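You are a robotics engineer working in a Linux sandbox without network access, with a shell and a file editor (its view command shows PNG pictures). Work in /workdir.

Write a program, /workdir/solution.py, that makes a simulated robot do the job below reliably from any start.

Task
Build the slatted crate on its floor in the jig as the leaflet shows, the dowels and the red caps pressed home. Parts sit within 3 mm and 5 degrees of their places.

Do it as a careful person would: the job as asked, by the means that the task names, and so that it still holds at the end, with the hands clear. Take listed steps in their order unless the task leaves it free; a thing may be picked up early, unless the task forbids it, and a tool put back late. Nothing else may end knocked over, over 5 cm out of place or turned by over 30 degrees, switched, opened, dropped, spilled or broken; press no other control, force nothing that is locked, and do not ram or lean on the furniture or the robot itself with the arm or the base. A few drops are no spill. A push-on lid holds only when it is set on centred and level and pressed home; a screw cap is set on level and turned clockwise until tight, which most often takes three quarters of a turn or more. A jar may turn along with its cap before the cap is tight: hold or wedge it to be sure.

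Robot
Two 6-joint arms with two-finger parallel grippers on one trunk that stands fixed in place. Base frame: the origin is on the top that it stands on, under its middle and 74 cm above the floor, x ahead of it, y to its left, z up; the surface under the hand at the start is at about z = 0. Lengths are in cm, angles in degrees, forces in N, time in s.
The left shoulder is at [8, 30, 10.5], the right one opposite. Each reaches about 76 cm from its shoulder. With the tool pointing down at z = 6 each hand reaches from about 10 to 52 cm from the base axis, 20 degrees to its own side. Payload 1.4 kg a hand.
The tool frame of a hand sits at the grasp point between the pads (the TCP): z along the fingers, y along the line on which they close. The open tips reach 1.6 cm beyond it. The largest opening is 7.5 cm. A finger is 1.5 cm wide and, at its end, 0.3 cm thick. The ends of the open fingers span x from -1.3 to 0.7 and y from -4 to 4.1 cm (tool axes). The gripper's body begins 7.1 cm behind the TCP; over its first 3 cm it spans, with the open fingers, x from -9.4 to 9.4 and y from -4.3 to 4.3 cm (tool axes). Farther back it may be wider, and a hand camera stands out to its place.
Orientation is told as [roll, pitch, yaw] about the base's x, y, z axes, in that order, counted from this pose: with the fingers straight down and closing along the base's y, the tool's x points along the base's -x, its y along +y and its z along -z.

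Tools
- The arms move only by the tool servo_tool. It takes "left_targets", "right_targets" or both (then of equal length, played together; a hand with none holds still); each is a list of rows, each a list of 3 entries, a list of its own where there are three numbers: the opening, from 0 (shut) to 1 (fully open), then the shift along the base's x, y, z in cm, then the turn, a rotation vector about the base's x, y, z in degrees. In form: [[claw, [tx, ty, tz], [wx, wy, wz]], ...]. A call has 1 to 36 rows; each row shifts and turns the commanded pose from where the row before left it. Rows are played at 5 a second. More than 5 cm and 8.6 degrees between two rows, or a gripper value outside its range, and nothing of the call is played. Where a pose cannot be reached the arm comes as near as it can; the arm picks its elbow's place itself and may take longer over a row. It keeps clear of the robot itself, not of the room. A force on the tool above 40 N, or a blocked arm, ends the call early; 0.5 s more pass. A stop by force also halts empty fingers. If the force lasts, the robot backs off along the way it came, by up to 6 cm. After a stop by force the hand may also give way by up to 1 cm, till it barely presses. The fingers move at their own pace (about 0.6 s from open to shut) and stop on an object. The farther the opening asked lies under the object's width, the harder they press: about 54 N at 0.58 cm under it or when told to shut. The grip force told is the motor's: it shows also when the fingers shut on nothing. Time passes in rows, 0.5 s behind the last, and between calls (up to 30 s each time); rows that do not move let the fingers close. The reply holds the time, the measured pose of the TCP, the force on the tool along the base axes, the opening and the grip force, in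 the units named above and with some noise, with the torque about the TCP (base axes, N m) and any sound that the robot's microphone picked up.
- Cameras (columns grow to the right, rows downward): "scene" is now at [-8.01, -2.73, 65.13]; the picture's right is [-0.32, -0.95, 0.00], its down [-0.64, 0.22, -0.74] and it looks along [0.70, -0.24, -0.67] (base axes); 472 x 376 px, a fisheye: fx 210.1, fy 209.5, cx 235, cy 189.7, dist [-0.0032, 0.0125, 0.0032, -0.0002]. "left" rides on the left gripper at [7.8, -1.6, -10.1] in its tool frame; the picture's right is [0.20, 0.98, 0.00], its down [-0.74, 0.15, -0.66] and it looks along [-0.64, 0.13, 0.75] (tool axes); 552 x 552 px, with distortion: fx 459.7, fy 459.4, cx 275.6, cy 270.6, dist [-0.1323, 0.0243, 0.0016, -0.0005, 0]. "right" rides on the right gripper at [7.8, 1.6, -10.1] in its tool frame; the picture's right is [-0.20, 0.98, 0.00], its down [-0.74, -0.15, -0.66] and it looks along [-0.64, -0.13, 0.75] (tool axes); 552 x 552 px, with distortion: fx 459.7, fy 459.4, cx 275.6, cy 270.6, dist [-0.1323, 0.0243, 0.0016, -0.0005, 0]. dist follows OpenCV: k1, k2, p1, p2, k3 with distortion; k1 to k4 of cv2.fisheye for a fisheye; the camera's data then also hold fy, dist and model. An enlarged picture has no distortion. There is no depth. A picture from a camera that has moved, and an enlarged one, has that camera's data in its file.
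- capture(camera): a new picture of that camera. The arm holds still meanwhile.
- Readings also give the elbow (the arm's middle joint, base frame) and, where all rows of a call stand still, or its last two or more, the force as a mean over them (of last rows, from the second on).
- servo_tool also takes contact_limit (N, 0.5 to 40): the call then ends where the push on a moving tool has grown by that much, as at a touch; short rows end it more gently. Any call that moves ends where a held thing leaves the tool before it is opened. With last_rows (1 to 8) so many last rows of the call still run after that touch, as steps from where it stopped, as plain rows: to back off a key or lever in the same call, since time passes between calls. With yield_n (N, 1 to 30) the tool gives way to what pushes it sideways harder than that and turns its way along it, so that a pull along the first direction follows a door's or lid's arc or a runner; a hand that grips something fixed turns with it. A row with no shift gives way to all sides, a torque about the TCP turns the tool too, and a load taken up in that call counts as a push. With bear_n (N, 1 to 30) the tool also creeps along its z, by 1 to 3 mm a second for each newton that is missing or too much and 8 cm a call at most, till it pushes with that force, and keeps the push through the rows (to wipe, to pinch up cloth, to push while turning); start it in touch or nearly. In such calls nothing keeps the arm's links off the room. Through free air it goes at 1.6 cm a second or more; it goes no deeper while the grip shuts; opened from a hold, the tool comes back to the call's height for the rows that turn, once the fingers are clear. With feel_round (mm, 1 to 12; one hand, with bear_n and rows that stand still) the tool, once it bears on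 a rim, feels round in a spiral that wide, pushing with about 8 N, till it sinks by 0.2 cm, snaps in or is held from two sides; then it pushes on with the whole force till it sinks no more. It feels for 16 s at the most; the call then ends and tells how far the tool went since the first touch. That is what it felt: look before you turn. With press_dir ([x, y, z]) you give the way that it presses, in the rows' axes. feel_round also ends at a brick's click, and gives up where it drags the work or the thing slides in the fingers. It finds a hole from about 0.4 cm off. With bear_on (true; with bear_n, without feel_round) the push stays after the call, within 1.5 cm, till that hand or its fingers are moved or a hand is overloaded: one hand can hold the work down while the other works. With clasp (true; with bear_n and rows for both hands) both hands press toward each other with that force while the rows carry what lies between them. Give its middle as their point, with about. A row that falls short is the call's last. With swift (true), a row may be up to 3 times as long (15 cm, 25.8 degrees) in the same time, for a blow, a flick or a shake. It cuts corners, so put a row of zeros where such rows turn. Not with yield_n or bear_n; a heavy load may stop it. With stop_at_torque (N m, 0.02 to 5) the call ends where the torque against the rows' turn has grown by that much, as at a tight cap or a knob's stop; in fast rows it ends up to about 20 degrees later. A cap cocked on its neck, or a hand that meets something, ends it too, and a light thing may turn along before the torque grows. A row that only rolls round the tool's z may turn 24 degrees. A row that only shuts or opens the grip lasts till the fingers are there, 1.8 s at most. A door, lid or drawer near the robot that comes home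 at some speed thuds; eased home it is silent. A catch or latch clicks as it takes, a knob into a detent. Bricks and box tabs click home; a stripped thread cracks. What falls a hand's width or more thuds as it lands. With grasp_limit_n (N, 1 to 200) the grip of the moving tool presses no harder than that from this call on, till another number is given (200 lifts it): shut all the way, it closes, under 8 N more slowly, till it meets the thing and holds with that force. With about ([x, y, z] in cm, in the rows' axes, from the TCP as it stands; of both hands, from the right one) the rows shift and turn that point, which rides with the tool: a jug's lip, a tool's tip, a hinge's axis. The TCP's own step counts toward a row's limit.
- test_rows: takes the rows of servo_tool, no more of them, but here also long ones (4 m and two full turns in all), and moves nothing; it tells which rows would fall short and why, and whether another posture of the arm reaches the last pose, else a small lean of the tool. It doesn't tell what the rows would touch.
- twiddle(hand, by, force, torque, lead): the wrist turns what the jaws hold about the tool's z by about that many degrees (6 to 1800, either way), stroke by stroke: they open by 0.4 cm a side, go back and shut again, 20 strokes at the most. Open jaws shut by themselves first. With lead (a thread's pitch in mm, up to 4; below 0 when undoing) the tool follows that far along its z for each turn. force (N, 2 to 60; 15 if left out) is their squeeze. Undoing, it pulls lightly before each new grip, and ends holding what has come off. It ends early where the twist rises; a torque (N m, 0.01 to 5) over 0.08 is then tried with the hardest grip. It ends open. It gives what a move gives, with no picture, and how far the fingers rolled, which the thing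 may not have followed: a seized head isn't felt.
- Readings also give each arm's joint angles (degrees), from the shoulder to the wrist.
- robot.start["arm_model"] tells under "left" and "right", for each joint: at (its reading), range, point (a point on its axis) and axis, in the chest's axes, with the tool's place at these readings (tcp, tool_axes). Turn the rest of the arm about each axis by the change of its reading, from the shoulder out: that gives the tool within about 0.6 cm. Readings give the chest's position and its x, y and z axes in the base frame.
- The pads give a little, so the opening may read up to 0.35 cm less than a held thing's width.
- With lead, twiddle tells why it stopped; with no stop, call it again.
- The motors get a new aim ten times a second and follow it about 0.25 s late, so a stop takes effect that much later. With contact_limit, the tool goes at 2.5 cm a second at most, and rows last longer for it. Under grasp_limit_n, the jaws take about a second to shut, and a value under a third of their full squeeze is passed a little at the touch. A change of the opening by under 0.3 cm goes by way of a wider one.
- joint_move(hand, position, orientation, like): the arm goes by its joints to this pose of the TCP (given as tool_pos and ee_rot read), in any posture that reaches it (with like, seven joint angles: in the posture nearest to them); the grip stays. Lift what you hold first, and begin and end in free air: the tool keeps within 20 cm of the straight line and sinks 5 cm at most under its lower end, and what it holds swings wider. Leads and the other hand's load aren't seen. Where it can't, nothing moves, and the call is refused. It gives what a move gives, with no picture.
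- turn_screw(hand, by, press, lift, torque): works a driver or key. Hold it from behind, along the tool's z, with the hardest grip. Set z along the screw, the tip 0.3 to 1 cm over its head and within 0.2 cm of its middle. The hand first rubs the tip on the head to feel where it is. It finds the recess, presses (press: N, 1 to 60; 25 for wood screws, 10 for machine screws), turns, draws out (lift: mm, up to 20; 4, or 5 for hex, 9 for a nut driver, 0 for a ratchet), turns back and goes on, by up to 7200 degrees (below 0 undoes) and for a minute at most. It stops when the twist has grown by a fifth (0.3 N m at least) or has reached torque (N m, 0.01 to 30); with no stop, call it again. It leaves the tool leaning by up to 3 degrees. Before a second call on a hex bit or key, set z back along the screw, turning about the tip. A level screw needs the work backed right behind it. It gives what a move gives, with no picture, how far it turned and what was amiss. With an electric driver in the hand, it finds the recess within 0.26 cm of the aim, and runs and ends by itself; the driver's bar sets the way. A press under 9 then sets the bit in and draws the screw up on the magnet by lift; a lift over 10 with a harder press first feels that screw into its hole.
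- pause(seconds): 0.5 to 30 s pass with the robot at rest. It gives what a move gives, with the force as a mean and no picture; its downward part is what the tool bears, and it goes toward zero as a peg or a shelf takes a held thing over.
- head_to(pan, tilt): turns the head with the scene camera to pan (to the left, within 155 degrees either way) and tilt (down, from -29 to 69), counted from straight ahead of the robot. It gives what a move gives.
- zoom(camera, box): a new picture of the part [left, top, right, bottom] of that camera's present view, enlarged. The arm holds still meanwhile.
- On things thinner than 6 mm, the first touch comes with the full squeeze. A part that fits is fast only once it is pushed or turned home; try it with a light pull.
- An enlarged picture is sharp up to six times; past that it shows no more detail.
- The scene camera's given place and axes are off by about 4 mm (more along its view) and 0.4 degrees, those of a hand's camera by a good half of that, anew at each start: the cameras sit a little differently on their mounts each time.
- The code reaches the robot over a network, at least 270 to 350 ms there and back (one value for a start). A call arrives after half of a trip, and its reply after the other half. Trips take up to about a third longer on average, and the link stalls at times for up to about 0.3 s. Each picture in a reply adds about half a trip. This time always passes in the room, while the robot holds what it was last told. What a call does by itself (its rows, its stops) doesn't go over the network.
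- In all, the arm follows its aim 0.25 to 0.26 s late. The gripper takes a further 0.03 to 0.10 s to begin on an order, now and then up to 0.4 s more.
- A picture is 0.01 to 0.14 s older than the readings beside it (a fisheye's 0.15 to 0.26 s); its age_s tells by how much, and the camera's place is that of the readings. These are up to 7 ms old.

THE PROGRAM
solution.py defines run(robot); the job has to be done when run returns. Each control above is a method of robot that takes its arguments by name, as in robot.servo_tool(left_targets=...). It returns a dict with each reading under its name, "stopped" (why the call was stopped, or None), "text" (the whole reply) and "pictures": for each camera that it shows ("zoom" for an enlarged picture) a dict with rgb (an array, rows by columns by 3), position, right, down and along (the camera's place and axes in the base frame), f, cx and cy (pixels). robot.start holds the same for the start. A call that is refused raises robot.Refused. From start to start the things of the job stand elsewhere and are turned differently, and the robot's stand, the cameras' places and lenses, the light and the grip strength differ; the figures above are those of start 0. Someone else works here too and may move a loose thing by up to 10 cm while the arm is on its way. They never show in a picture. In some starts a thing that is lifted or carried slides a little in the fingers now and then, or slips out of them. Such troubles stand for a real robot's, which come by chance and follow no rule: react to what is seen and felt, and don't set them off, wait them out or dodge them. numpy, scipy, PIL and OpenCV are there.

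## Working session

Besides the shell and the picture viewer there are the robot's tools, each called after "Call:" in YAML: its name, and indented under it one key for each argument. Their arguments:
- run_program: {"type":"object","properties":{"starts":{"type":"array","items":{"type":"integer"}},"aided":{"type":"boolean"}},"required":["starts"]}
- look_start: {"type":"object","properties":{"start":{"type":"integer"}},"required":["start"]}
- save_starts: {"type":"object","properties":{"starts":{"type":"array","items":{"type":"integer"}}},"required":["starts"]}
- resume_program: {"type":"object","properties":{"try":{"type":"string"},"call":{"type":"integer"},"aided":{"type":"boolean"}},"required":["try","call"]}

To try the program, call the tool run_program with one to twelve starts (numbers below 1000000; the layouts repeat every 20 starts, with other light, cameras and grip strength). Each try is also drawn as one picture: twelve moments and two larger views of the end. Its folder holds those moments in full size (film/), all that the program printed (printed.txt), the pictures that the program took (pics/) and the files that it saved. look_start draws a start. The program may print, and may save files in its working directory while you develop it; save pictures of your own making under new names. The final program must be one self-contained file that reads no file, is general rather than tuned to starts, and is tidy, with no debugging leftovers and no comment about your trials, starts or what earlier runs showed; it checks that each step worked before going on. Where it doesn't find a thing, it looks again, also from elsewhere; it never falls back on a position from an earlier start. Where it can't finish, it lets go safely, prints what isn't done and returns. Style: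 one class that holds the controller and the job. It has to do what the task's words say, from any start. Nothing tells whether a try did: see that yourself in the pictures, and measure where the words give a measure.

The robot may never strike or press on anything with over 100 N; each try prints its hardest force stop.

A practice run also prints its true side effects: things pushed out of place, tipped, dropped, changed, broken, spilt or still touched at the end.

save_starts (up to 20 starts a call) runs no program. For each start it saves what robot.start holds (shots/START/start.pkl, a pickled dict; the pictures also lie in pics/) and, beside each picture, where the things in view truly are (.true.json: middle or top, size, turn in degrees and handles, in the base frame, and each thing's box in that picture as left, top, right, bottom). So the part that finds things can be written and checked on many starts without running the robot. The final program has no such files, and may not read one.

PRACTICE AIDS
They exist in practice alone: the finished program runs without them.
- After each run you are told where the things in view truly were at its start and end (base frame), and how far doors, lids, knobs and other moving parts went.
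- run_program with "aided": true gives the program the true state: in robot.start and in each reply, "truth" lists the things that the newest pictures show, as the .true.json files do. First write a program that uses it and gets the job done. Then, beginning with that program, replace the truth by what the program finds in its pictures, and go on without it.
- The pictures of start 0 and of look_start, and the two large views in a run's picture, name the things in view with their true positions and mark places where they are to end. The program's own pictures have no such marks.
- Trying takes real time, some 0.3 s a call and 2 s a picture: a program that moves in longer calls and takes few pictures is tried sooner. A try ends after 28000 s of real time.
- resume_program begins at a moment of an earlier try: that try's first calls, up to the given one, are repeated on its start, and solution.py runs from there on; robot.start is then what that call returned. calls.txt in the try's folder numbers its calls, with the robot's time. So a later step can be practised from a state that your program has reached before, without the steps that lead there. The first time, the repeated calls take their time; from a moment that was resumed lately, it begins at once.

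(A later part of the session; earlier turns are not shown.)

```bash
cd /workdir; d=$(ls -d runs/* | tail -1); grep -v -E '^(left_|chest|head)' $d/printed.txt; ls $d/pics
```

```text
== servo 0.88 [] <class 'dict'> <class 'dict'>
time_s: 1.7
right_tool_pos: [36.15, -25.59, 16.94]
right_ee_rot: [0.5, -0.7, 0.0]
right_wrist_force: [5.6, 0.7, 1.8]
right_ft_torque: [0.02, -0.03, 0.06]
right_finger_gap: 7.5
right_gripper_force: 0.0
right_joint angles: [7.0, 17.3, 0.0, 74.4, 87.6, 89.6, 7.0]
right_elbow: [15.82, -28.79, 35.69]
right hand out of reach, approached as far as the arm can: row 5 (row 5: joint 4 at its end (1 is at the shoulder); short by 1.6 cm and 0.0 degrees)
right joints allow a turn about the tool's z of: [110.0, -130.0]
== servo 0.78 [] <class 'dict'> <class 'dict'>
time_s: 3.6
right_tool_pos: [36.13, -25.59, 16.94]
right_ee_rot: [0.5, -0.7, 0.0]
right_wrist_force: [5.2, 0.2, 2.7]
right_mean force: [4.96, 0.32, 2.11]
right_ft_torque: [0.02, -0.05, -0.01]
right_finger_gap: 7.5
right_gripper_force: 0.0
right_joint angles: [7.0, 17.3, 0.0, 74.4, 87.6, 89.6, 7.1]
right_elbow: [15.82, -28.79, 35.69]
right joints allow a turn about the tool's z of: [110.0, -130.0]
== servo36 2.67 [] <class 'dict'> <class 'dict'>
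time_s: 9.5
right_tool_pos: [35.84, -18.36, 16.83]
right_ee_rot: [0.9, -1.1, -0.1]
right_wrist_force: [-1.7, -1.1, -1.7]
right_ft_torque: [0.04, -0.01, 0.04]
right_finger_gap: 7.5
right_gripper_force: 0.1
right_joint angles: [18.6, 20.0, 0.0, 70.9, 87.8, 89.5, 18.7]
right_elbow: [16.5, -26.49, 35.31]
right hand out of reach, approached as far as the arm can: row 25 (row 25: joint 4 at its end (1 is at the shoulder); short by 0.4 cm and 0.0 degrees)
right joints allow a turn about the tool's z of: [100.0, -140.0]
== both 0.91 [] <class 'dict'> <class 'dict'>
time_s: 10.7
right_tool_pos: [35.84, -18.35, 16.83]
right_ee_rot: [0.9, -1.1, -0.2]
right_wrist_force: [-1.7, -1.5, 0.0]
right_ft_torque: [0.06, -0.02, 0.03]
right_finger_gap: 7.5
right_gripper_force: 0.0
right_joint angles: [18.6, 20.0, 0.0, 70.8, 87.8, 89.5, 18.7]
right_elbow: [16.5, -26.49, 35.31]
left joints allow a turn about the tool's z of: [120.0, -120.0]
right joints allow a turn about the tool's z of: [100.0, -140.0]
== pause 0.76 [] <class 'dict'> <class 'dict'>
time_s: 12.6
right_tool_pos: [35.85, -18.35, 16.83]
right_ee_rot: [0.9, -1.1, -0.2]
right_wrist_force: [-1.7, -0.2, -1.7]
right_mean force: [-1.6, -0.82, -0.97]
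right_ft_torque: [0.04, -0.01, 0.03]
right_finger_gap: 7.5
right_gripper_force: 0.1
right_joint angles: [18.6, 20.0, 0.0, 70.8, 87.8, 89.5, 18.7]
right_elbow: [16.5, -26.49, 35.31]
== pause 4.58 [] <class 'dict'> <class 'dict'>
time_s: 23.4
right_tool_pos: [35.85, -18.34, 16.83]
right_ee_rot: [0.9, -1.1, -0.2]
right_wrist_force: [-0.7, 0.1, -1.0]
right_mean force: [-1.19, -0.76, -0.63]
right_ft_torque: [0.04, -0.04, 0.02]
right_finger_gap: 7.5
right_gripper_force: 0.1
right_joint angles: [18.6, 20.0, 0.0, 70.8, 87.8, 89.5, 18.8]
right_elbow: [16.5, -26.49, 35.31]
== test 0.51 [] <class 'dict'> <class 'dict'>
right hand would fall short: row 1 (row 1: joint 4 at its end (1 is at the shoulder); short by 29.1 cm and 0.0 degrees; no clear posture reaches the last pose from here)
== test 0.26 [] <class 'dict'> <class 'dict'>
right hand would fall short: row 1 (row 1: joint 4 at its end (1 is at the shoulder); short by 19.9 cm and 0.0 degrees; no clear posture reaches the last pose from here)
== capture 0.9 ['right'] <class 'dict'> <class 'dict'>
taken
== zoom 0.88 ['zoom'] <class 'dict'> <class 'dict'>
2.68 times; it has an f, cx and cy of its own
== head 0.73 [] <class 'dict'> <class 'dict'>
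time_s: 26.8
right_tool_pos: [35.85, -18.34, 16.83]
right_ee_rot: [0.9, -1.1, -0.2]
right_wrist_force: [-1.3, -0.9, -0.2]
right_ft_torque: [0.05, 0.01, 0.0]
right_finger_gap: 7.5
right_gripper_force: 0.1
right_joint angles: [18.6, 20.0, 0.0, 70.8, 87.8, 89.5, 18.8]
right_elbow: [16.5, -26.49, 35.31]
== jm 0.62 [] <class 'dict'> <class 'dict'>
time_s: 28.1
right_tool_pos: [29.58, -19.94, 15.14]
right_ee_rot: [0.4, 1.3, 27.7]
right_wrist_force: [3.7, 1.5, 0.7]
right_ft_torque: [-0.02, 0.03, 0.0]
right_finger_gap: 7.5
right_gripper_force: 0.0
right_joint angles: [23.6, 7.5, 0.0, 90.8, 82.9, 89.7, -4.1]
right_elbow: [11.0, -27.8, 36.71]
== contact 0.98 [] <class 'dict'> <class 'dict'>
time_s: 29.7
right_tool_pos: [29.73, -20.0, 13.04]
right_ee_rot: [0.4, 0.5, 29.8]
right_wrist_force: [4.5, 2.9, 1.2]
right_ft_torque: [-0.02, 0.07, -0.02]
right_finger_gap: 0.0
right_gripper_force: 37.3
right_joint angles: [23.7, 6.7, 0.0, 96.3, 77.4, 89.7, -6.0]
right_elbow: [10.69, -27.9, 36.69]
right joints allow a turn about the tool's z of: [130.0, -110.0]
== bear 1.09 [] <class 'dict'> <class 'dict'>
time_s: 31.4
right_tool_pos: [29.78, -19.97, 12.38]
right_ee_rot: [0.3, 0.3, 29.7]
right_wrist_force: [4.4, 1.7, 1.1]
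right_mean force: [3.34, 1.34, 1.19]
right_ft_torque: [0.03, 0.09, -0.02]
right_finger_gap: 0.0
right_gripper_force: 38.0
right_joint angles: [23.7, 6.7, 0.0, 97.8, 75.8, 89.7, -6.1]
right_elbow: [10.69, -28.0, 36.69]
right joints allow a turn about the tool's z of: [130.0, -110.0]
== x 0.73 [] <class 'dict'> <class 'dict'>
time_s: 33.1
right_tool_pos: [29.8, -19.96, 12.37]
right_ee_rot: [0.3, 0.2, 29.7]
right_wrist_force: [3.0, 1.4, 0.5]
right_mean force: [3.78, 1.69, 1.67]
right_ft_torque: [0.04, 0.07, -0.01]
right_finger_gap: 0.0
right_gripper_force: 37.7
right_joint angles: [23.7, 6.7, 0.0, 97.9, 75.7, 89.7, -6.1]
right_elbow: [10.69, -28.0, 36.69]
right joints allow a turn about the tool's z of: [130.0, -110.0]
000_left.json
000_left.png
000_right.json
000_right.png
000_scene.json
000_scene.png
011_right.json
011_right.png
012_zoom.json
012_zoom.png
```

```bash
cd /workdir
cat > kin.py <<'EOF'
import numpy as np, cv2, pickle, time
from scipy.spatial.transform import Rotation as Rot

DOWN = np.diag([-1.0, 1.0, -1.0])
SIDE = {"left": 1.0, "right": -1.0}
UPPER, FORE, FORE_BEND, LINK4, TOOL_LEN, TOOL_OFF = 26.4, 25.224, np.radians(13.76), 7.4, 16.7, 4.4
Q_MIN = np.radians([-148, -88, 2, -88, 2, -118.0])
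Q_MAX = np.radians([173, 118, 175, 88, 178, 118.0])

def rot(v):
    return cv2.Rodrigues(np.asarray(v, float))[0]
def rotvec(R):
    return Rot.from_matrix(R).as_rotvec()
def rx(a): return rot([a,0,0])
def ry(a): return rot([0,a,0])
def rz(a): return rot([0,0,a])
def pose(R=np.eye(3), p=(0,0,0)):
    T=np.eye(4); T[:3,:3]=R; T[:3,3]=p; return T
def inv(T):
    return pose(T[:3,:3].T, -T[:3,:3].T@T[:3,3])
def apply(T,P):
    return np.asarray(P,float)@T[:3,:3].T+T[:3,3]
def unit(v):
    v=np.asarray(v,float); return v/np.linalg.norm(v,axis=-1,keepdims=True)

def chain(hand,q):
    s=SIDE[hand]
    R=rz(-s*q[0]); p=np.array([6.0,30*s,10.5]); P=[p]; A=[np.array([0,0,-s])]
    p=p+R@[2,0,0]; P.append(p); A.append(R[:,1]); R=R@ry(q[1])
    p=p+R@[0,0,UPPER]; P.append(p); A.append(R[:,1]); R=R@ry(q[2])
    p=p+R@[-FORE*np.sin(FORE_BEND),0,FORE*np.cos(FORE_BEND)]; P.append(p); A.append(R[:,1]); R=R@ry(q[3])
    p=p+R@[0,0,LINK4]; P.append(p); A.append(-s*R[:,0]); R=R@rx(-s*(q[4]-np.pi/2))
    P.append(p); A.append(-s*R[:,2]); R=R@rz(-s*q[5])
    return pose(R,p+R@[TOOL_OFF,0,TOOL_LEN]),np.array(P),np.array(A)
def fk(hand,q): return chain(hand,q)[0]
def ik(hand,T):
    s=SIDE[hand]; R=T[:3,:3]
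    w=T[:3,3]-R@[TOOL_OFF,0,TOOL_LEN]-[6,30*s,10.5]
    a=np.arctan2(w[1],w[0]); L=rz(-a)@R
    pitch=np.arctan2(L[0,2],L[2,2])%(2*np.pi)
    M=ry(-pitch)@L
    r=np.hypot(w[0],w[1])-2-LINK4*np.sin(pitch); h=w[2]-LINK4*np.cos(pitch)
    c=(r*r+h*h-UPPER**2-FORE**2)/(2*UPPER*FORE)
    if abs(c)>=1: return None
    e=np.arccos(c); q2=np.arctan2(r,h)-np.arctan2(FORE*np.sin(e),UPPER+FORE*np.cos(e)); q3=e+FORE_BEND
    return np.array([-s*a,q2,q3,pitch-q2-q3,np.pi/2-s*np.arctan2(-M[1,2],M[2,2]),-s*np.arctan2(-M[0,1],M[0,0])])
def margin(q):
    return -9 if q is None else np.degrees(min((q-Q_MIN).min(),(Q_MAX-q).min()))
def read_pose(r,hand):
    return pose(Rot.from_euler('xyz',r[hand+'_ee_rot'],degrees=True).as_matrix()@DOWN,r[hand+'_tool_pos'])
def read_q(r,hand):
    return np.radians(np.delete(r[hand+'_joint angles'],2))
def tool(p,yaw=0,pitch=0,roll=0):
    return pose(rz(np.radians(yaw))@ry(-np.radians(pitch))@rx(np.radians(roll))@DOWN,p)
EOF
python3 -c "
from kin import *
np.set_printoptions(precision=2,suppress=True)
for i in [0,1,7,10,19]:
    d=pickle.load(open(f'shots/{i}/start.pkl','rb'))
    for h in SIDE:
        m=d['arm_model'][h]; q=np.radians(np.delete(m['at'],2)); T=fk(h,q)
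        Tr=read_pose(d,h)
        print(i,h,T[:3,3]-m['tcp']-np.array([0,0,10.5]),np.degrees(rotvec(T[:3,:3]@np.array(m['tool_axes']))),T[:3,3]-Tr[:3,3],np.degrees(ik(h,Tr)-q))
        p=d['pictures'][h]; C=inv(T)@pose(np.array([p['right'],p['down'],p['along']]).T,p['position']); print('    ',C[:3,3],np.degrees(rotvec(C[:3,:3])),p['f'],p['cx'],p['cy'],p['dist'])
for pitch in [0,10,20,30,45,60]:
    print(pitch,[ (z,[r for r in range(5,80) if margin(ik('left',tool([6+r,30,z],0,pitch)))>1][-1:]) for z in [1,5,10,14,17,20,25,30,35]])
"

```

```text
0 left [-0.   -0.   -0.07] [-0.01  0.01  0.  ] [ 0.01  0.01 -0.06] [-0.    0.01 -0.16  0.16 -0.01  0.03]
     [  7.81  -1.66 -10.13] [-34.39 -27.91  74.73] 459.7 275.6 270.6 [-0.13  0.02  0.   -0.    0.  ]
0 right [-0.    0.   -0.07] [-0.   -0.   -0.01] [-0.    0.01 -0.09] [-0.01 -0.01 -0.2   0.18 -0.   -0.05]
     [  7.85   1.57 -10.07] [-29.54 -36.17  96.84] 459.7 275.6 270.6 [-0.13  0.02  0.   -0.    0.  ]
1 left [ 0.   -0.   -0.08] [-0.   -0.01 -0.  ] [-0.01 -0.   -0.07] [-0.02  0.08 -0.26  0.22 -0.03 -0.04]
     [  7.82  -1.59 -10.11] [-34.34 -27.88  74.72] 459.7 275.6 270.6 [-0.13  0.02  0.   -0.    0.  ]
1 right [ 0.   -0.01 -0.07] [-0. -0.  0.] [ 0.   -0.01 -0.07] [-0.01 -0.05 -0.12  0.13 -0.04 -0.04]
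     [  7.8    1.68 -10.08] [-29.48 -36.16  96.85] 459.7 275.6 270.6 [-0.13  0.02  0.   -0.    0.  ]
7 left [ 0.    0.   -0.07] [-0.   -0.01  0.  ] [-0.01 -0.01 -0.08] [-0.02  0.01 -0.2   0.17 -0.03 -0.01]
     [  7.85  -1.65 -10.11] [-34.41 -27.9   74.63] 459.7 275.6 270.6 [-0.13  0.02  0.   -0.    0.  ]
7 right [ 0.    0.   -0.08] [-0.    0.01  0.  ] [ 0.    0.01 -0.09] [-0.   -0.02 -0.18  0.16  0.05  0.05]
     [  7.86   1.59 -10.08] [-29.57 -36.18  96.75] 459.7 275.6 270.6 [-0.13  0.02  0.   -0.    0.  ]
10 left [-0.01  0.   -0.08] [ 0.    0.01 -0.  ] [-0.02  0.   -0.08] [-0.    0.09 -0.3   0.24 -0.02  0.03]
     [  7.83  -1.67 -10.11] [-34.2  -27.93  74.65] 459.7 275.6 270.6 [-0.13  0.02  0.   -0.    0.  ]
10 right [-0.   -0.   -0.08] [0.01 0.01 0.  ] [ 0.02  0.01 -0.08] [-0.06 -0.05 -0.14  0.15 -0.04 -0.09]
     [  7.83   1.54 -10.07] [-29.34 -36.24  96.76] 459.7 275.6 270.6 [-0.13  0.02  0.   -0.    0.  ]
19 left [-0.   -0.   -0.08] [0.   0.01 0.  ] [ 0.01 -0.02 -0.09] [-0.02 -0.04 -0.14  0.16  0.04 -0.01]
     [  7.78  -1.64 -10.1 ] [-34.23 -27.96  74.7 ] 459.7 275.6 270.6 [-0.13  0.02  0.   -0.    0.  ]
19 right [-0.01 -0.   -0.07] [0. 0. 0.] [-0.01 -0.   -0.06] [ 0.02 -0.01 -0.13  0.1   0.05  0.02]
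     [  7.82   1.55 -10.07] [-29.38 -36.27  96.8 ] 459.7 275.6 270.6 [-0.13  0.02  0.   -0.    0.  ]
0 [(1, [46]), (5, [44]), (10, [40]), (14, [35]), (17, [27]), (20, []), (25, []), (30, []), (35, [])]
10 [(1, [51]), (5, [49]), (10, [47]), (14, [43]), (17, [39]), (20, [33]), (25, []), (30, []), (35, [])]
20 [(1, [55]), (5, [54]), (10, [51]), (14, [49]), (17, [47]), (20, [44]), (25, [33]), (30, []), (35, [])]
30 [(1, [60]), (5, [58]), (10, [56]), (14, [54]), (17, [52]), (20, [50]), (25, [45]), (30, [33]), (35, [])]
45 [(1, [66]), (5, [65]), (10, [63]), (14, [61]), (17, [60]), (20, [58]), (25, [54]), (30, [48]), (35, [41])]
60 [(1, [71]), (5, [71]), (10, [69]), (14, [68]), (17, [67]), (20, [65]), (25, [62]), (30, [58]), (35, [52])]
```

```bash
cd /workdir; sed -i 's/7.4, 16.7, 4.4/7.35, 16.675, 4.4/' kin.py; cat > dev.py <<'EOF'

class Dev:
    def __init__(self,robot):
        self.robot=robot; self.r=robot.start; self.log=[]; self.n=0
        self.cmd={h:read_pose(self.r,h) for h in SIDE}
        self.claw={h:(1.0 if self.r[h+'_gripper_force']<3 else 0.0) for h in SIDE}
        self.out=open('log.txt','w')
        self.log.append((0,'start',{},self.strip(self.r),self.strip(self.r)))
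    def strip(self,r):
        r=dict(r); r['pictures']={c:{k:v for k,v in p.items() if k!='rgb'} for c,p in r.get('pictures',{}).items()}; return r
    def say(self,*a):
        with np.printoptions(precision=2,suppress=True,linewidth=200):
            print(self.n,*a,file=self.out); self.out.flush()
    def call(self,name,**kw):
        r=getattr(self.robot,name)(**kw); self.n+=1
        if 'left_tool_pos' in r: self.r=r
        self.log.append((self.n,name,kw,self.strip(r),self.strip(self.r)))
        extra=[l for l in r['text'].split('\n') if not l.startswith(('left_','right_','time_s','chest','head pan','left joints allow','right joints allow','taken')) and 'times; it has' not in l]
        if extra: self.say('   !',extra)
        return r
    def save(self): pickle.dump(self.log,open('log.pkl','wb'))
    def at(self,h): return read_pose(self.r,h)
    def play(self,h,path,**kw):
        rows=[];T=self.cmd[h]
        for U in path:
            rows.append([float(self.claw[h]),(U[:3,3]-T[:3,3]).tolist(),np.degrees(rotvec(U[:3,:3]@T[:3,:3].T)).tolist()]); T=U
        for i in range(0,len(rows),36):
            r=self.call('servo_tool',**{h+'_targets':rows[i:i+36]},**kw)
            if r['stopped'] or 'bear_n' in kw:
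                self.cmd[h]=self.at(h); return r
        self.cmd[h]=T
        return r
    def line(self,h,U,step=3.0,turn=6.0,hold=0,**kw):
        T=self.cmd[h]; d=U[:3,3]-T[:3,3]; w=rotvec(U[:3,:3]@T[:3,:3].T)
        n=int(max(1,np.ceil(np.linalg.norm(d)/step),np.ceil(np.degrees(np.linalg.norm(w))/turn)))
        return self.play(h,[pose(rot(w*k/n)@T[:3,:3],T[:3,3]+d*k/n) for k in range(1,n+1)]+[U]*hold,**kw)
    def shift(self,h,d,w=(0,0,0),**kw):
        T=self.cmd[h]; return self.line(h,pose(rot(np.radians(w))@T[:3,:3],T[:3,3]+d),**kw)
    def swing(self,h,U):
        a,b=ik(h,self.cmd[h]),ik(h,U); assert margin(b)>0,(np.degrees(b) if b is not None else None)
        n=1
        while True:
            P=[fk(h,a+(b-a)*k/n) for k in range(n+1)]
            if all(np.linalg.norm(x[:3,3]-y[:3,3])<4 and np.linalg.norm(rotvec(x[:3,:3]@y[:3,:3].T))<0.13 for x,y in zip(P,P[1:])): break
            n+=1
        return self.play(h,P[1:])
    def err(self,h,U):
        T=self.at(h); return U[:3,3]-T[:3,3],np.degrees(rotvec(U[:3,:3]@T[:3,:3].T))
    def grip(self,h,c,n=1,**kw):
        self.claw[h]=c; return self.play(h,[self.cmd[h]]*n,**kw)
    def head(self,P):
        P=np.asarray(P,float); d=P-[-13.5,0,65]
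        self.call('head_to',pan=float(np.degrees(np.arctan2(d[1],d[0]))),tilt=float(min(68.5,np.degrees(np.arctan2(-d[2],np.hypot(d[0],d[1]))))))
        self.scene=self.call('capture',camera='scene')['pictures']['scene']
    def szoom(self,P,half):
        c=self.scene; v=np.array([c['right'],c['down'],c['along']])@(np.asarray(P,float)-c['position'])
        th=np.arctan2(np.hypot(v[0],v[1]),v[2]); u=c['f']*th*v[:2]/max(np.hypot(v[0],v[1]),1e-9)+[c['cx'],c['cy']]
        return self.call('zoom',camera='scene',box=[int(u[0]-half),int(u[1]-half),int(u[0]+half),int(u[1]+half)])
EOF
cat > e.py <<'EOF'
def run(robot):
    d=Dev(robot)
    try: job(d)
    finally: d.save()
def job(d):
    h='left'
    U=tool([32,12,11],-30,0)
    d.swing(h,U); d.say('swing',*d.err(h,U))
    d.call('pause',seconds=1); d.say('pause',*d.err(h,U))
    for ax in range(6):
        for s in [1]*6+[-1]*12+[1]*6:
            v=np.zeros(6); v[ax]=s*(0.1 if ax<3 else 0.4)
            d.shift(h,v[:3],v[3:])
            e=d.err(h,U); d.say(ax,s,-e[0],-e[1],np.degrees(ik(h,d.cmd[h])-ik(h,d.at(h))),d.r[h+'_wrist_force'])
    for p,yaw,pit in [([32,12,11],-30,0),([33,20,7],0,0),([33,20,7],-90,0),([33,20,7],70,0),([33,0,7],-40,0),([36,10,17],-30,10),([43,20,7],0,0),([20,14,16],-30,0),([40,0,14],-40,25),([30,38,14],0,0),([30,38,5],0,0)]:
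        d.swing(h,tool(p,yaw,pit)); d.call('pause',seconds=0.5); d.say(p,*d.err(h,d.cmd[h])); d.call('capture',camera=h)
    d.swing(h,tool([25,45,22],30,25))
    d.head([35,10,2]); d.szoom([35,10,2],45)
    d.head([31,-31,8]); d.szoom([31,-31,8],40)
EOF
cat kin.py dev.py e.py > solution.py
```

```text
(no output)
```

Call:
run_program:
  starts: [1]
  aided: true

```text
start 1: the program ran to its end; ended at 217 s after 186 calls; force stops 0; side effects: none; picture: runs/005_start1/film.png
truly, at the start (base frame, cm): long drilled slat middle [13.0, 50.6, 0.8], turned -134.0 degrees; long drilled slat middle [38.3, 40.0, 0.8], turned -91.0 degrees; short drilled slat middle [9.2, -6.5, 0.8], turned 85.0 degrees; short drilled slat middle [55.6, 1.6, 0.8], turned 92.0 degrees; green slat middle [28.4, 40.1, 0.8], turned -86.0 degrees; green slat middle [45.2, 42.0, 0.8], turned -88.0 degrees; short drilled slat middle [48.8, -7.5, 0.8], turned 74.0 degrees; short drilled slat middle [24.3, -16.8, 0.8], turned -130.0 degrees; long drilled slat middle [50.4, 41.9, 0.8], turned -90.0 degrees; long drilled slat middle [33.3, 40.0, 0.8], turned -90.0 degrees; crate handle middle [38.8, -16.1, 2.3], turned 70.0 degrees; crate handle middle [58.6, -31.1, 2.3], turned 14.0 degrees; corner dowel middle [23.8, -31.0, 6.8], turned -90.0 degrees; corner dowel middle [28.8, -30.9, 6.8], turned -91.0 degrees; corner dowel middle [33.8, -31.0, 6.8], turned -85.0 degrees; corner dowel middle [38.8, -31.0, 6.8], turned -90.0 degrees
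truly, at the end (base frame, cm): long drilled slat middle [13.0, 50.6, 0.8], turned -134.0 degrees; long drilled slat middle [38.3, 40.0, 0.8], turned -91.0 degrees; short drilled slat middle [9.2, -6.5, 0.8], turned 85.0 degrees; short drilled slat middle [55.6, 1.6, 0.8], turned 92.0 degrees; green slat middle [28.4, 40.1, 0.8], turned -86.0 degrees; green slat middle [45.2, 42.0, 0.8], turned -88.0 degrees; short drilled slat middle [48.8, -7.5, 0.8], turned 74.0 degrees; short drilled slat middle [24.3, -16.8, 0.8], turned -130.0 degrees; long drilled slat middle [50.4, 41.9, 0.8], turned -90.0 degrees; long drilled slat middle [33.3, 40.0, 0.8], turned -90.0 degrees; crate handle middle [38.8, -16.1, 2.3], turned 70.0 degrees; crate handle middle [58.6, -31.1, 2.3], turned 14.0 degrees; corner dowel middle [23.8, -31.0, 6.8], turned -90.0 degrees; corner dowel middle [28.8, -30.9, 6.8], turned -91.0 degrees; corner dowel middle [33.8, -31.0, 6.8], turned -85.0 degrees; corner dowel middle [38.8, -31.0, 6.8], turned -90.0 degrees
```

```bash
cd /workdir; d=$(ls -d runs/* | tail -1); ls $d $d/pics; cat $d/log.txt | awk 'NR<=76 || NR%2==0' | cut -c1-130
```

```text
runs/005_start1:
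calls.txt
film
film.png
log.pkl
log.txt
pics
printed.txt
solution.py

runs/005_start1/pics:
000_left.json
000_left.png
000_right.json
000_right.png
000_scene.json
000_scene.png
176_left.json
176_left.png
179_left.json
179_left.png
183_left.json
183_left.png
186_left.json
186_left.png
190_left.json
190_left.png
193_left.json
193_left.png
196_left.json
196_left.png
200_left.json
200_left.png
203_left.json
203_left.png
207_left.json
207_left.png
210_left.json
210_left.png
213_scene.json
213_scene.png
214_zoom.json
214_zoom.png
216_scene.json
216_scene.png
217_zoom.json
217_zoom.png
1 swing [ 0.27 -0.1   0.07] [ 0.25 -0.96  0.6 ]
2 pause [ 0.18 -0.01  0.08] [ 0.32 -0.65  0.6 ]
3 0 1 [-0.08 -0.03 -0.04] [-0.42  0.48 -0.6 ] [ 0.01  0.14 -0.31  0.01  0.61  0.61] [-1.9, 2.4, -1.5]
4 0 1 [-0.07 -0.04 -0.04] [-0.42  0.48 -0.6 ] [-0.08  0.3  -0.53  0.07  0.61  0.52] [-1.6, 1.6, -1.7]
5 0 1 [ 0.05 -0.07 -0.  ] [-0.52  0.3  -0.5 ] [-0.1   0.42 -0.57  0.19  0.6   0.4 ] [-4.0, 2.8, -2.4]
6 0 1 [ 0.2  -0.09  0.06] [-0.57  0.22 -0.4 ] [-0.07  0.4  -0.39  0.13  0.59  0.33] [-4.7, 1.7, -1.6]
7 0 1 [ 0.4  -0.12  0.07] [-0.62  0.13 -0.3 ] [-0.01  0.26 -0.17  0.14  0.59  0.29] [-5.2, 2.2, -2.1]
8 0 1 [ 0.48 -0.09 -0.  ] [-0.62  0.13 -0.2 ] [ 0.02  0.34 -0.43  0.33  0.59  0.22] [-4.8, 3.1, -1.7]
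9 0 -1 [ 0.49 -0.15  0.05] [-0.67  0.04 -0.3 ] [ 0.02  0.15 -0.04  0.23  0.58  0.32] [-1.3, 1.4, 0.7]
10 0 -1 [ 0.37 -0.08 -0.06] [-0.52  0.3  -0.3 ] [ 0.11 -0.02 -0.12  0.17  0.6   0.41] [3.4, -1.4, 1.4]
11 0 -1 [ 0.34 -0.1  -0.04] [-0.52  0.3  -0.4 ] [ 0.13 -0.18  0.15  0.06  0.6   0.53] [2.6, -1.4, 0.2]
12 0 -1 [ 0.15 -0.08 -0.1 ] [-0.37  0.56 -0.4 ] [ 0.09 -0.27  0.08 -0.08  0.62  0.49] [4.5, -2.3, 1.8]
13 0 -1 [ 0.09 -0.02 -0.09] [-0.37  0.56 -0.4 ] [ 0.2  -0.27  0.1  -0.1   0.62  0.6 ] [5.3, -2.7, 1.9]
14 0 -1 [-0.07 -0.08 -0.06] [-0.37  0.56 -0.5 ] [ 0.06 -0.23  0.12 -0.15  0.62  0.56] [5.6, -3.4, 0.7]
15 0 -1 [-0.11 -0.02 -0.05] [-0.37  0.56 -0.5 ] [ 0.19 -0.27  0.19 -0.19  0.62  0.69] [5.1, -2.9, 0.9]
16 0 -1 [-0.23 -0.06 -0.05] [-0.37  0.56 -0.6 ] [ 0.11 -0.28  0.21 -0.19  0.62  0.71] [5.9, -2.2, 1.6]
17 0 -1 [-0.39 -0.04 -0.05] [-0.32  0.65 -0.6 ] [ 0.08 -0.24  0.13 -0.25  0.62  0.68] [4.3, -2.7, 1.6]
18 0 -1 [-0.4  -0.04 -0.05] [-0.32  0.65 -0.6 ] [ 0.17 -0.41  0.36 -0.31  0.62  0.76] [4.2, -1.7, 1.5]
19 0 -1 [-0.59 -0.02 -0.09] [-0.27  0.73 -0.6 ] [ 0.11 -0.31  0.11 -0.27  0.63  0.71] [4.2, -3.0, 1.1]
20 0 -1 [-0.64 -0.03 -0.09] [-0.32  0.65 -0.6 ] [ 0.14 -0.32  0.15 -0.19  0.63  0.74] [5.4, -2.5, 0.8]
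21 0 1 [-0.66 -0.05 -0.08] [-0.32  0.65 -0.6 ] [ 0.01 -0.12 -0.1  -0.14  0.63  0.61] [4.3, -1.3, 0.6]
22 0 1 [-0.64 -0.05 -0.08] [-0.32  0.65 -0.6 ] [-0.07  0.03 -0.3  -0.09  0.63  0.53] [-0.3, 0.1, -2.4]
23 0 1 [-0.53 -0.04 -0.01] [-0.42  0.48 -0.5 ] [-0.04  0.22 -0.36 -0.02  0.61  0.46] [-2.6, 1.3, -1.8]
24 0 1 [-0.39 -0.09  0.03] [-0.47  0.39 -0.4 ] [-0.06  0.18 -0.2  -0.04  0.61  0.34] [-4.2, 3.2, -1.9]
25 0 1 [-0.23 -0.1   0.07] [-0.57  0.21 -0.3 ] [-0.01  0.25 -0.16  0.05  0.59  0.29] [-4.9, 3.1, -1.5]
26 0 1 [-0.2  -0.11  0.02] [-0.52  0.3  -0.3 ] [-0.08  0.27 -0.32  0.09  0.6   0.22] [-5.9, 2.7, -2.0]
27 1 1 [-0.16 -0.02  0.03] [-0.52  0.3  -0.1 ] [-0.04  0.19 -0.19  0.04  0.6   0.06] [-3.5, 1.2, -0.9]
28 1 1 [-0.11  0.04  0.03] [-0.52  0.3  -0.  ] [-0.03  0.04  0.01 -0.01  0.6  -0.03] [-3.7, 2.1, -1.6]
29 1 1 [-0.08  0.13  0.01] [-0.52  0.3   0.1 ] [-0.01 -0.02  0.05  0.01  0.6  -0.11] [3.0, -2.6, 1.2]
30 1 1 [-0.08  0.14  0.01] [-0.52  0.3   0.2 ] [-0.11 -0.14  0.2  -0.03  0.6  -0.31] [2.8, -2.7, 1.9]
31 1 1 [-0.08  0.26 -0.02] [-0.42  0.47  0.3 ] [-0.07 -0.3   0.32 -0.18  0.61 -0.37] [3.6, -3.5, 1.4]
32 1 1 [-0.05  0.41 -0.06] [-0.42  0.47  0.5 ] [ 0.05 -0.29  0.22 -0.09  0.61 -0.45] [3.5, -3.1, 0.7]
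33 1 -1 [-0.1   0.39 -0.09] [-0.37  0.56  0.4 ] [ 0.1  -0.2   0.   -0.07  0.62 -0.3 ] [3.2, -2.0, 0.4]
34 1 -1 [-0.14  0.33 -0.09] [-0.37  0.56  0.2 ] [ 0.1  -0.07 -0.16 -0.03  0.62 -0.1 ] [0.5, -1.5, -0.6]
35 1 -1 [-0.12  0.25 -0.05] [-0.42  0.47  0.2 ] [ 0.14  0.01 -0.17 -0.01  0.61 -0.06] [-0.5, 0.1, -0.2]
36 1 -1 [-0.15  0.2  -0.05] [-0.42  0.47  0.1 ] [ 0.16  0.13 -0.33  0.04  0.61  0.06] [0.1, 0.4, -0.2]
37 1 -1 [-0.2   0.09 -0.06] [-0.42  0.47 -0.1 ] [ 0.08  0.21 -0.46  0.09  0.61  0.18] [-4.0, 1.2, -2.2]
38 1 -1 [-0.1  -0.01  0.01] [-0.52  0.3  -0.2 ] [ 0.15  0.21 -0.27  0.09  0.6   0.35] [-3.7, 4.4, -1.5]
39 1 -1 [-0.05 -0.2   0.06] [-0.62  0.13 -0.4 ] [ 0.05  0.19 -0.09  0.14  0.59  0.45] [-4.2, 3.6, -1.1]
40 1 -1 [-0.05 -0.21  0.06] [-0.62  0.13 -0.4 ] [ 0.16  0.31 -0.25  0.18  0.59  0.56] [-3.6, 2.5, -1.7]
41 1 -1 [-0.09 -0.33  0.01] [-0.57  0.22 -0.6 ] [ 0.08  0.26 -0.31  0.19  0.59  0.68] [-3.6, 2.6, -3.2]
42 1 -1 [-0.05 -0.37  0.07] [-0.62  0.13 -0.6 ] [ 0.19  0.36 -0.3   0.18  0.59  0.79] [-4.3, 3.7, -2.1]
43 1 -1 [-0.11 -0.48 -0.01] [-0.57  0.22 -0.6 ] [ 0.13  0.36 -0.5   0.28  0.59  0.73] [-3.9, 3.8, -1.2]
44 1 -1 [-0.06 -0.64  0.04] [-0.67  0.04 -0.6 ] [ 0.09  0.39 -0.38  0.34  0.58  0.69] [-4.2, 4.2, -2.2]
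45 1 1 [-0.05 -0.61  0.03] [-0.67  0.04 -0.5 ] [ 0.02  0.28 -0.26  0.32  0.58  0.52] [1.1, 0.0, 0.7]
46 1 1 [-0.05 -0.61  0.03] [-0.67  0.04 -0.5 ] [-0.11  0.15 -0.08  0.28  0.58  0.39] [1.0, 0.0, -0.8]
47 1 1 [-0.07 -0.43 -0.09] [-0.52  0.3  -0.3 ] [ 0.01 -0.   -0.2   0.25  0.6   0.31] [2.8, -2.8, 2.2]
48 1 1 [-0.05 -0.39 -0.09] [-0.52  0.3  -0.3 ] [-0.05 -0.12 -0.05  0.21  0.6   0.25] [0.0, -0.6, -1.7]
49 1 1 [-0.07 -0.24 -0.12] [-0.38  0.34 -0.1 ] [-0.02 -0.11 -0.14  0.19  0.51  0.08] [3.4, -4.1, 1.7]
50 1 1 [-0.16 -0.14 -0.11] [-0.33  0.42  0.  ] [-0.09 -0.04 -0.23  0.11  0.51 -0.09] [3.2, -3.3, 1.4]
51 2 1 [-0.15 -0.12 -0.09] [-0.33  0.42  0.  ] [-0.05 -0.03 -0.42  0.29  0.51 -0.05] [0.4, -1.5, -1.6]
52 2 1 [-0.13 -0.16 -0.04] [-0.38  0.34  0.  ] [-0.09 -0.03 -0.53  0.49  0.51 -0.09] [-0.1, 1.3, -1.8]
53 2 1 [-0.08 -0.12  0.11] [-0.43  0.25  0.1 ] [ 0.01  0.03 -0.48  0.48  0.5  -0.09] [-0.1, 0.2, -2.4]
54 2 1 [-0.05 -0.12  0.24] [-0.43  0.25  0.1 ] [ 0.04 -0.02 -0.33  0.39  0.5  -0.06] [0.4, -1.2, -2.5]
55 2 1 [-0.03 -0.17  0.34] [-0.57  0.21 -0.  ] [ 0.02 -0.02 -0.32  0.48  0.59  0.02] [-2.7, 0.3, -0.8]
56 2 1 [-0.07 -0.15  0.41] [-0.43  0.25 -0.  ] [-0.03 -0.02 -0.4   0.46  0.5  -0.03] [-0.6, 0.2, -2.0]
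57 2 -1 [-0.05 -0.17  0.46] [-0.48  0.16 -0.  ] [-0.04  0.01 -0.08  0.21  0.49 -0.04] [3.5, -1.5, 0.6]
58 2 -1 [-0.03 -0.13  0.45] [-0.43  0.25  0.1 ] [ 0.05 -0.07  0.21 -0.1   0.5  -0.06] [1.1, -1.6, 0.4]
59 2 -1 [-0.04 -0.16  0.42] [-0.43  0.25  0.1 ] [-0.   -0.09  0.4  -0.27  0.5  -0.1 ] [1.7, -0.7, 0.8]
60 2 -1 [-0.13 -0.13  0.29] [-0.33  0.42  0.  ] [-0.05 -0.08  0.27 -0.36  0.51 -0.05] [1.9, -1.0, 1.8]
61 2 -1 [-0.18 -0.09  0.18] [-0.28  0.51  0.  ] [-0.04 -0.03  0.16 -0.4   0.52 -0.04] [1.8, -1.1, 1.7]
62 2 -1 [-0.16 -0.08  0.04] [-0.28  0.51  0.  ] [-0.01 -0.05  0.11 -0.32  0.52 -0.01] [3.6, -2.2, 1.2]
63 2 -1 [-0.17 -0.04 -0.09] [-0.28  0.51  0.1 ] [ 0.05  0.02 -0.06 -0.22  0.52 -0.05] [2.7, -2.2, 1.2]
64 2 -1 [-0.21 -0.06 -0.2 ] [-0.28  0.51  0.  ] [-0.03  0.07 -0.14 -0.19  0.52 -0.03] [-2.2, 1.2, -0.5]
65 2 -1 [-0.15 -0.05 -0.27] [-0.33  0.42  0.1 ] [ 0.05  0.07 -0.06 -0.17  0.51 -0.05] [3.0, -1.9, 1.0]
66 2 -1 [-0.2  -0.02 -0.4 ] [-0.28  0.51  0.1 ] [ 0.05  0.1  -0.19 -0.17  0.52 -0.05] [3.0, -2.0, 0.8]
67 2 -1 [-0.18 -0.03 -0.42] [-0.28  0.51  0.1 ] [ 0.05  0.06  0.05 -0.37  0.52 -0.05] [2.2, -1.7, 1.9]
68 2 -1 [-0.13 -0.09 -0.47] [-0.33  0.42  0.1 ] [ 0.02 -0.01  0.28 -0.43  0.51 -0.08] [1.8, -0.6, 0.2]
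69 2 1 [-0.12 -0.07 -0.5 ] [-0.33  0.42  0.1 ] [ 0.05 -0.02 -0.01 -0.13  0.51 -0.05] [2.3, -0.8, 1.7]
70 2 1 [-0.16 -0.12 -0.47] [-0.33  0.42  0.  ] [-0.06 -0.01 -0.18  0.03  0.51 -0.06] [-1.5, 1.1, -1.0]
71 2 1 [-0.1  -0.12 -0.42] [-0.38  0.34  0.  ] [-0.01 -0.03 -0.25  0.22  0.51 -0.01] [-1.6, 1.4, -2.5]
72 2 1 [-0.05 -0.14 -0.29] [-0.48  0.16 -0.  ] [-0.    0.04 -0.24  0.34  0.49 -0.  ] [-2.3, 1.7, -2.6]
73 2 1 [ 0.02 -0.15 -0.19] [-0.53  0.08  0.1 ] [ 0.06 -0.01 -0.16  0.41  0.48 -0.04] [-2.3, 0.6, -2.6]
74 2 1 [-0.06 -0.14 -0.08] [-0.48  0.16 -0.  ] [-0.01  0.06 -0.25  0.32  0.49 -0.01] [-0.9, 0.6, -1.8]
75 3 1 [-0.02 -0.12 -0.03] [-0.1  -0.17 -0.1 ] [-0.04  0.29 -0.39  0.52  0.32  0.06] [-0.8, 0.2, -0.5]
76 3 1 [-0.03 -0.13 -0.04] [-0.01 -0.22 -0.2 ] [ 0.03  0.5  -0.66  0.8   0.55  0.23] [2.5, -1.0, 0.8]
78 3 1 [-0.03 -0.12  0.02] [ 0.98 -0.11 -0.5 ] [-0.04  0.32 -0.31  0.44  0.45  0.47] [-3.3, 3.4, -2.6]
80 3 1 [-0.03 -0.16  0.07] [ 1.75  0.02 -0.51] [-0.05  0.19 -0.03  0.2   0.54  0.47] [-3.7, 4.0, -2.2]
82 3 -1 [-0.01 -0.07  0.06] [ 1.66  0.08 -0.31] [-0.14 -0.17  0.35 -0.28 -0.01  0.17] [2.0, -1.6, 1.4]
84 3 -1 [-0.07  0.1  -0.03] [1.45 0.32 0.09] [-0.09 -0.35  0.29 -0.57 -0.36 -0.18] [3.6, -4.0, 1.3]
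86 3 -1 [-0.03  0.12 -0.07] [ 0.81 -0.    0.3 ] [-0.14 -0.22  0.07 -0.3  -0.67 -0.44] [4.3, -2.9, 1.8]
88 3 -1 [-0.06  0.06 -0.04] [ 0.09 -0.05  0.3 ] [-0.29 -0.24  0.17 -0.38 -0.76 -0.59] [4.2, -3.6, 1.7]
90 3 -1 [-0.05  0.12 -0.08] [-0.62  0.13  0.3 ] [-0.2  -0.37  0.22 -0.5  -0.75 -0.49] [2.0, -2.8, 1.1]
92 3 -1 [-0.1   0.18 -0.02] [-1.56  0.09  0.39] [-0.11 -0.09  0.01 -0.44 -0.66 -0.48] [-0.6, -0.3, -0.2]
94 3 1 [ 0.12 -0.02  0.08] [-1.76 -0.26  0.19] [ 0.1   0.04  0.17  0.09 -0.01 -0.09] [-3.0, 1.5, -2.0]
96 3 1 [ 0.05 -0.07  0.04] [-1.4  -0.23 -0.01] [ 0.12  0.32 -0.26  0.46  0.38  0.13] [-4.3, 4.0, -2.9]
98 3 1 [ 0.03 -0.07  0.07] [-0.86 -0.08 -0.3 ] [ 0.21  0.38 -0.26  0.43  0.67  0.51] [-4.0, 3.0, -1.5]
100 4 1 [ 0.02 -0.11  0.06] [-0.42  0.47 -0.3 ] [-0.09  0.3  -0.19  0.39  0.17  0.21] [-4.2, 2.5, -2.2]
102 4 1 [-0.04 -0.03  0.04] [-0.02  1.17 -0.19] [-0.2   0.39 -0.37  0.35 -0.22 -0.01] [-4.2, 2.7, -1.7]
104 4 1 [ 0.03  0.06 -0.04] [0.34 2.   0.11] [-0.11  0.16 -0.27  0.26 -0.5  -0.23] [-5.3, 2.4, -2.2]
106 4 -1 [-0.05  0.02 -0.05] [ 0.25  1.82 -0.09] [-0.07 -0.19  0.09 -0.22 -0.08  0.02] [4.3, -3.0, 1.7]
108 4 -1 [-0.1   0.05 -0.07] [-0.06  1.3  -0.09] [ 0.12 -0.12 -0.07 -0.19  0.32  0.21] [4.6, -2.8, 1.1]
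110 4 -1 [-0.17  0.03 -0.07] [-0.22  0.82 -0.3 ] [ 0.15 -0.18 -0.02 -0.36  0.64  0.45] [4.7, -3.8, 0.6]
112 4 -1 [-0.21 -0.07 -0.08] [ 0.04 -0.14 -0.4 ] [-0.17 -0.25  0.05 -0.37  0.34  0.23] [5.6, -2.6, 2.4]
114 4 -1 [-0.14 -0.06 -0.05] [-0.28 -0.88 -0.4 ] [ 0.05 -0.24  0.13 -0.33  0.64  0.44] [5.0, -1.9, 1.7]
116 4 -1 [-0.09 -0.01 -0.01] [-0.25 -1.82 -0.49] [ 0.1  -0.17  0.15 -0.31  0.55  0.58] [5.7, -3.5, 1.6]
118 4 1 [-0.   -0.09  0.04] [-0.25 -1.82 -0.49] [-0.14  0.19 -0.12  0.25  0.09  0.35] [-3.9, 3.3, -2.5]
120 4 1 [0.05 0.02 0.01] [-0.13 -1.43 -0.19] [-0.07  0.5  -0.55  0.64 -0.24  0.13] [-2.7, 1.3, 0.5]
122 4 1 [ 0.13 -0.01 -0.01] [ 0.37 -0.56 -0.2 ] [-0.21 -0.01  0.05  0.22 -0.62 -0.01] [-4.1, 2.3, -2.0]
124 5 1 [0.09 0.04 0.04] [ 0.25 -0.37  0.  ] [-0.16  0.04  0.08  0.06 -0.41  0.64] [-2.6, 2.3, -1.5]
126 5 1 [0.13 0.03 0.05] [ 0.21 -0.24  0.7 ] [-0.1  -0.15  0.33 -0.11 -0.31  0.8 ] [-4.7, 3.1, -2.6]
128 5 1 [ 0.05  0.13 -0.03] [ 0.31 -0.06  1.6 ] [-0.02 -0.07  0.01 -0.07 -0.29  0.78] [0.3, -2.2, -0.9]
130 5 -1 [ 0.02  0.13 -0.01] [ 0.26 -0.15  1.6 ] [ 0.05  0.1  -0.16  0.03 -0.3   0.05] [3.2, -3.7, 2.7]
132 5 -1 [ 0.04 -0.    0.03] [ 0.3  -0.28  1.4 ] [-0.08 -0.01  0.09 -0.03 -0.41 -0.68] [-1.7, 2.0, -2.1]
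134 5 -1 [-0.07  0.05 -0.07] [ 0.31 -0.06  0.7 ] [-0.05  0.08 -0.29  0.08 -0.29 -0.75] [4.5, -2.7, 1.6]
136 5 -1 [-0.04  0.01 -0.03] [ 0.35 -0.2  -0.2 ] [-0.13  0.07 -0.16  0.06 -0.4  -0.73] [-2.4, 2.4, -2.0]
138 5 -1 [-0.08  0.1  -0.09] [ 0.31 -0.07 -1.  ] [-0.    0.17 -0.45  0.16 -0.29 -0.6 ] [1.6, -0.5, -1.5]
140 5 -1 [-0.06  0.12 -0.08] [ 0.31 -0.07 -1.7 ] [ 0.05  0.16 -0.42  0.14 -0.3  -0.65] [0.8, 0.3, -1.1]
142 5 1 [-0.    0.1  -0.04] [ 0.26 -0.15 -1.7 ] [-0.02  0.11 -0.24  0.12 -0.3   0.08] [-1.8, 1.8, -1.2]
144 5 1 [0.11 0.02 0.02] [ 0.21 -0.24 -1.4 ] [-0.09 -0.11  0.21 -0.01 -0.3   0.51] [-4.8, 2.5, -2.0]
146 5 1 [-0.04  0.02 -0.04] [ 0.4  -0.12 -0.8 ] [-0.29 -0.03 -0.07 -0.03 -0.39  0.51] [2.7, -1.0, 2.1]
151 [33, 20, 7] [ 0.05 -0.12  0.03] [-0.5 -0.3  0.6]
157 [33, 20, 7] [ 0.07 -0.16  0.04] [-0.48 -0.14  0.6 ]
163 [36, 10, 17] [-0.01  0.17  0.08] [ 0.48 -0.16 -0.41]
169 [20, 14, 16] [-0.12 -0.04  0.07] [0.19 0.12 0.4 ]
175 [30, 38, 14] [-0.02 -0.11  0.15] [-0.6 -0.1 -0.7]
```

```bash
cd /workdir
cat > tools.py <<'EOF'
import glob, pickle, json, sys, os
import numpy as np
from PIL import Image, ImageDraw
np.set_printoptions(precision=2,suppress=True,linewidth=180)
def rundir(k=-1):
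    ds=sorted(glob.glob('/workdir/runs/*'),key=lambda s:(int(os.path.basename(s).split('_')[0])))
    return ds[k] if k<0 else [d for d in ds if int(os.path.basename(d).split('_')[0])==k][0]
def picfiles(d):
    fs=sorted(glob.glob(d+'/pics/*.png'),key=lambda s:int(os.path.basename(s).split('_')[0]))
    return [f for f in fs if not os.path.basename(f).startswith('000_')]
def loadpic(f):
    p=json.load(open(f[:-4]+'.json')); p={k:(np.array(v,float) if isinstance(v,list) else v) for k,v in p.items()}
    p['rgb']=np.array(Image.open(f).convert('RGB')); return p
def load(k=-1):
    d=rundir(k); L=pickle.load(open(d+'/log.pkl','rb')); fs=picfiles(d); out=[]
    for n,name,kw,r,last in L[1:]:
        for c in r['pictures']:
            p=loadpic(fs[len(out)]); p.update(n=n,cam=kw.get('camera'),kind=name,r=last,truth=r.get('truth')); out.append(p)
    return L,out
def sheet(ims,out='/workdir/v/a.png',cols=3,size=None,labels=None):
    ims=[Image.fromarray(np.ascontiguousarray(i)) if isinstance(i,np.ndarray) else Image.open(i) for i in ims]
    if size: ims=[i.resize((size,int(size*i.height/i.width)),Image.LANCZOS) for i in ims]
    w=max(i.width for i in ims);h=max(i.height for i in ims); cols=min(cols,len(ims))
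    W=Image.new('RGB',(w*cols,h*((len(ims)+cols-1)//cols)))
    for j,i in enumerate(ims):
        W.paste(i,((j%cols)*w,(j//cols)*h)); ImageDraw.Draw(W).text(((j%cols)*w+3,(j//cols)*h+3),str(labels[j] if labels else j),fill=(255,0,255))
    W.save(out)
EOF
python3 -c "
from tools import *
L,P=load()
sheet([P[i]['rgb'] for i in [0,1,2,4,5,8,10,12,14]],size=520)
"
```

```text
(no output)
```

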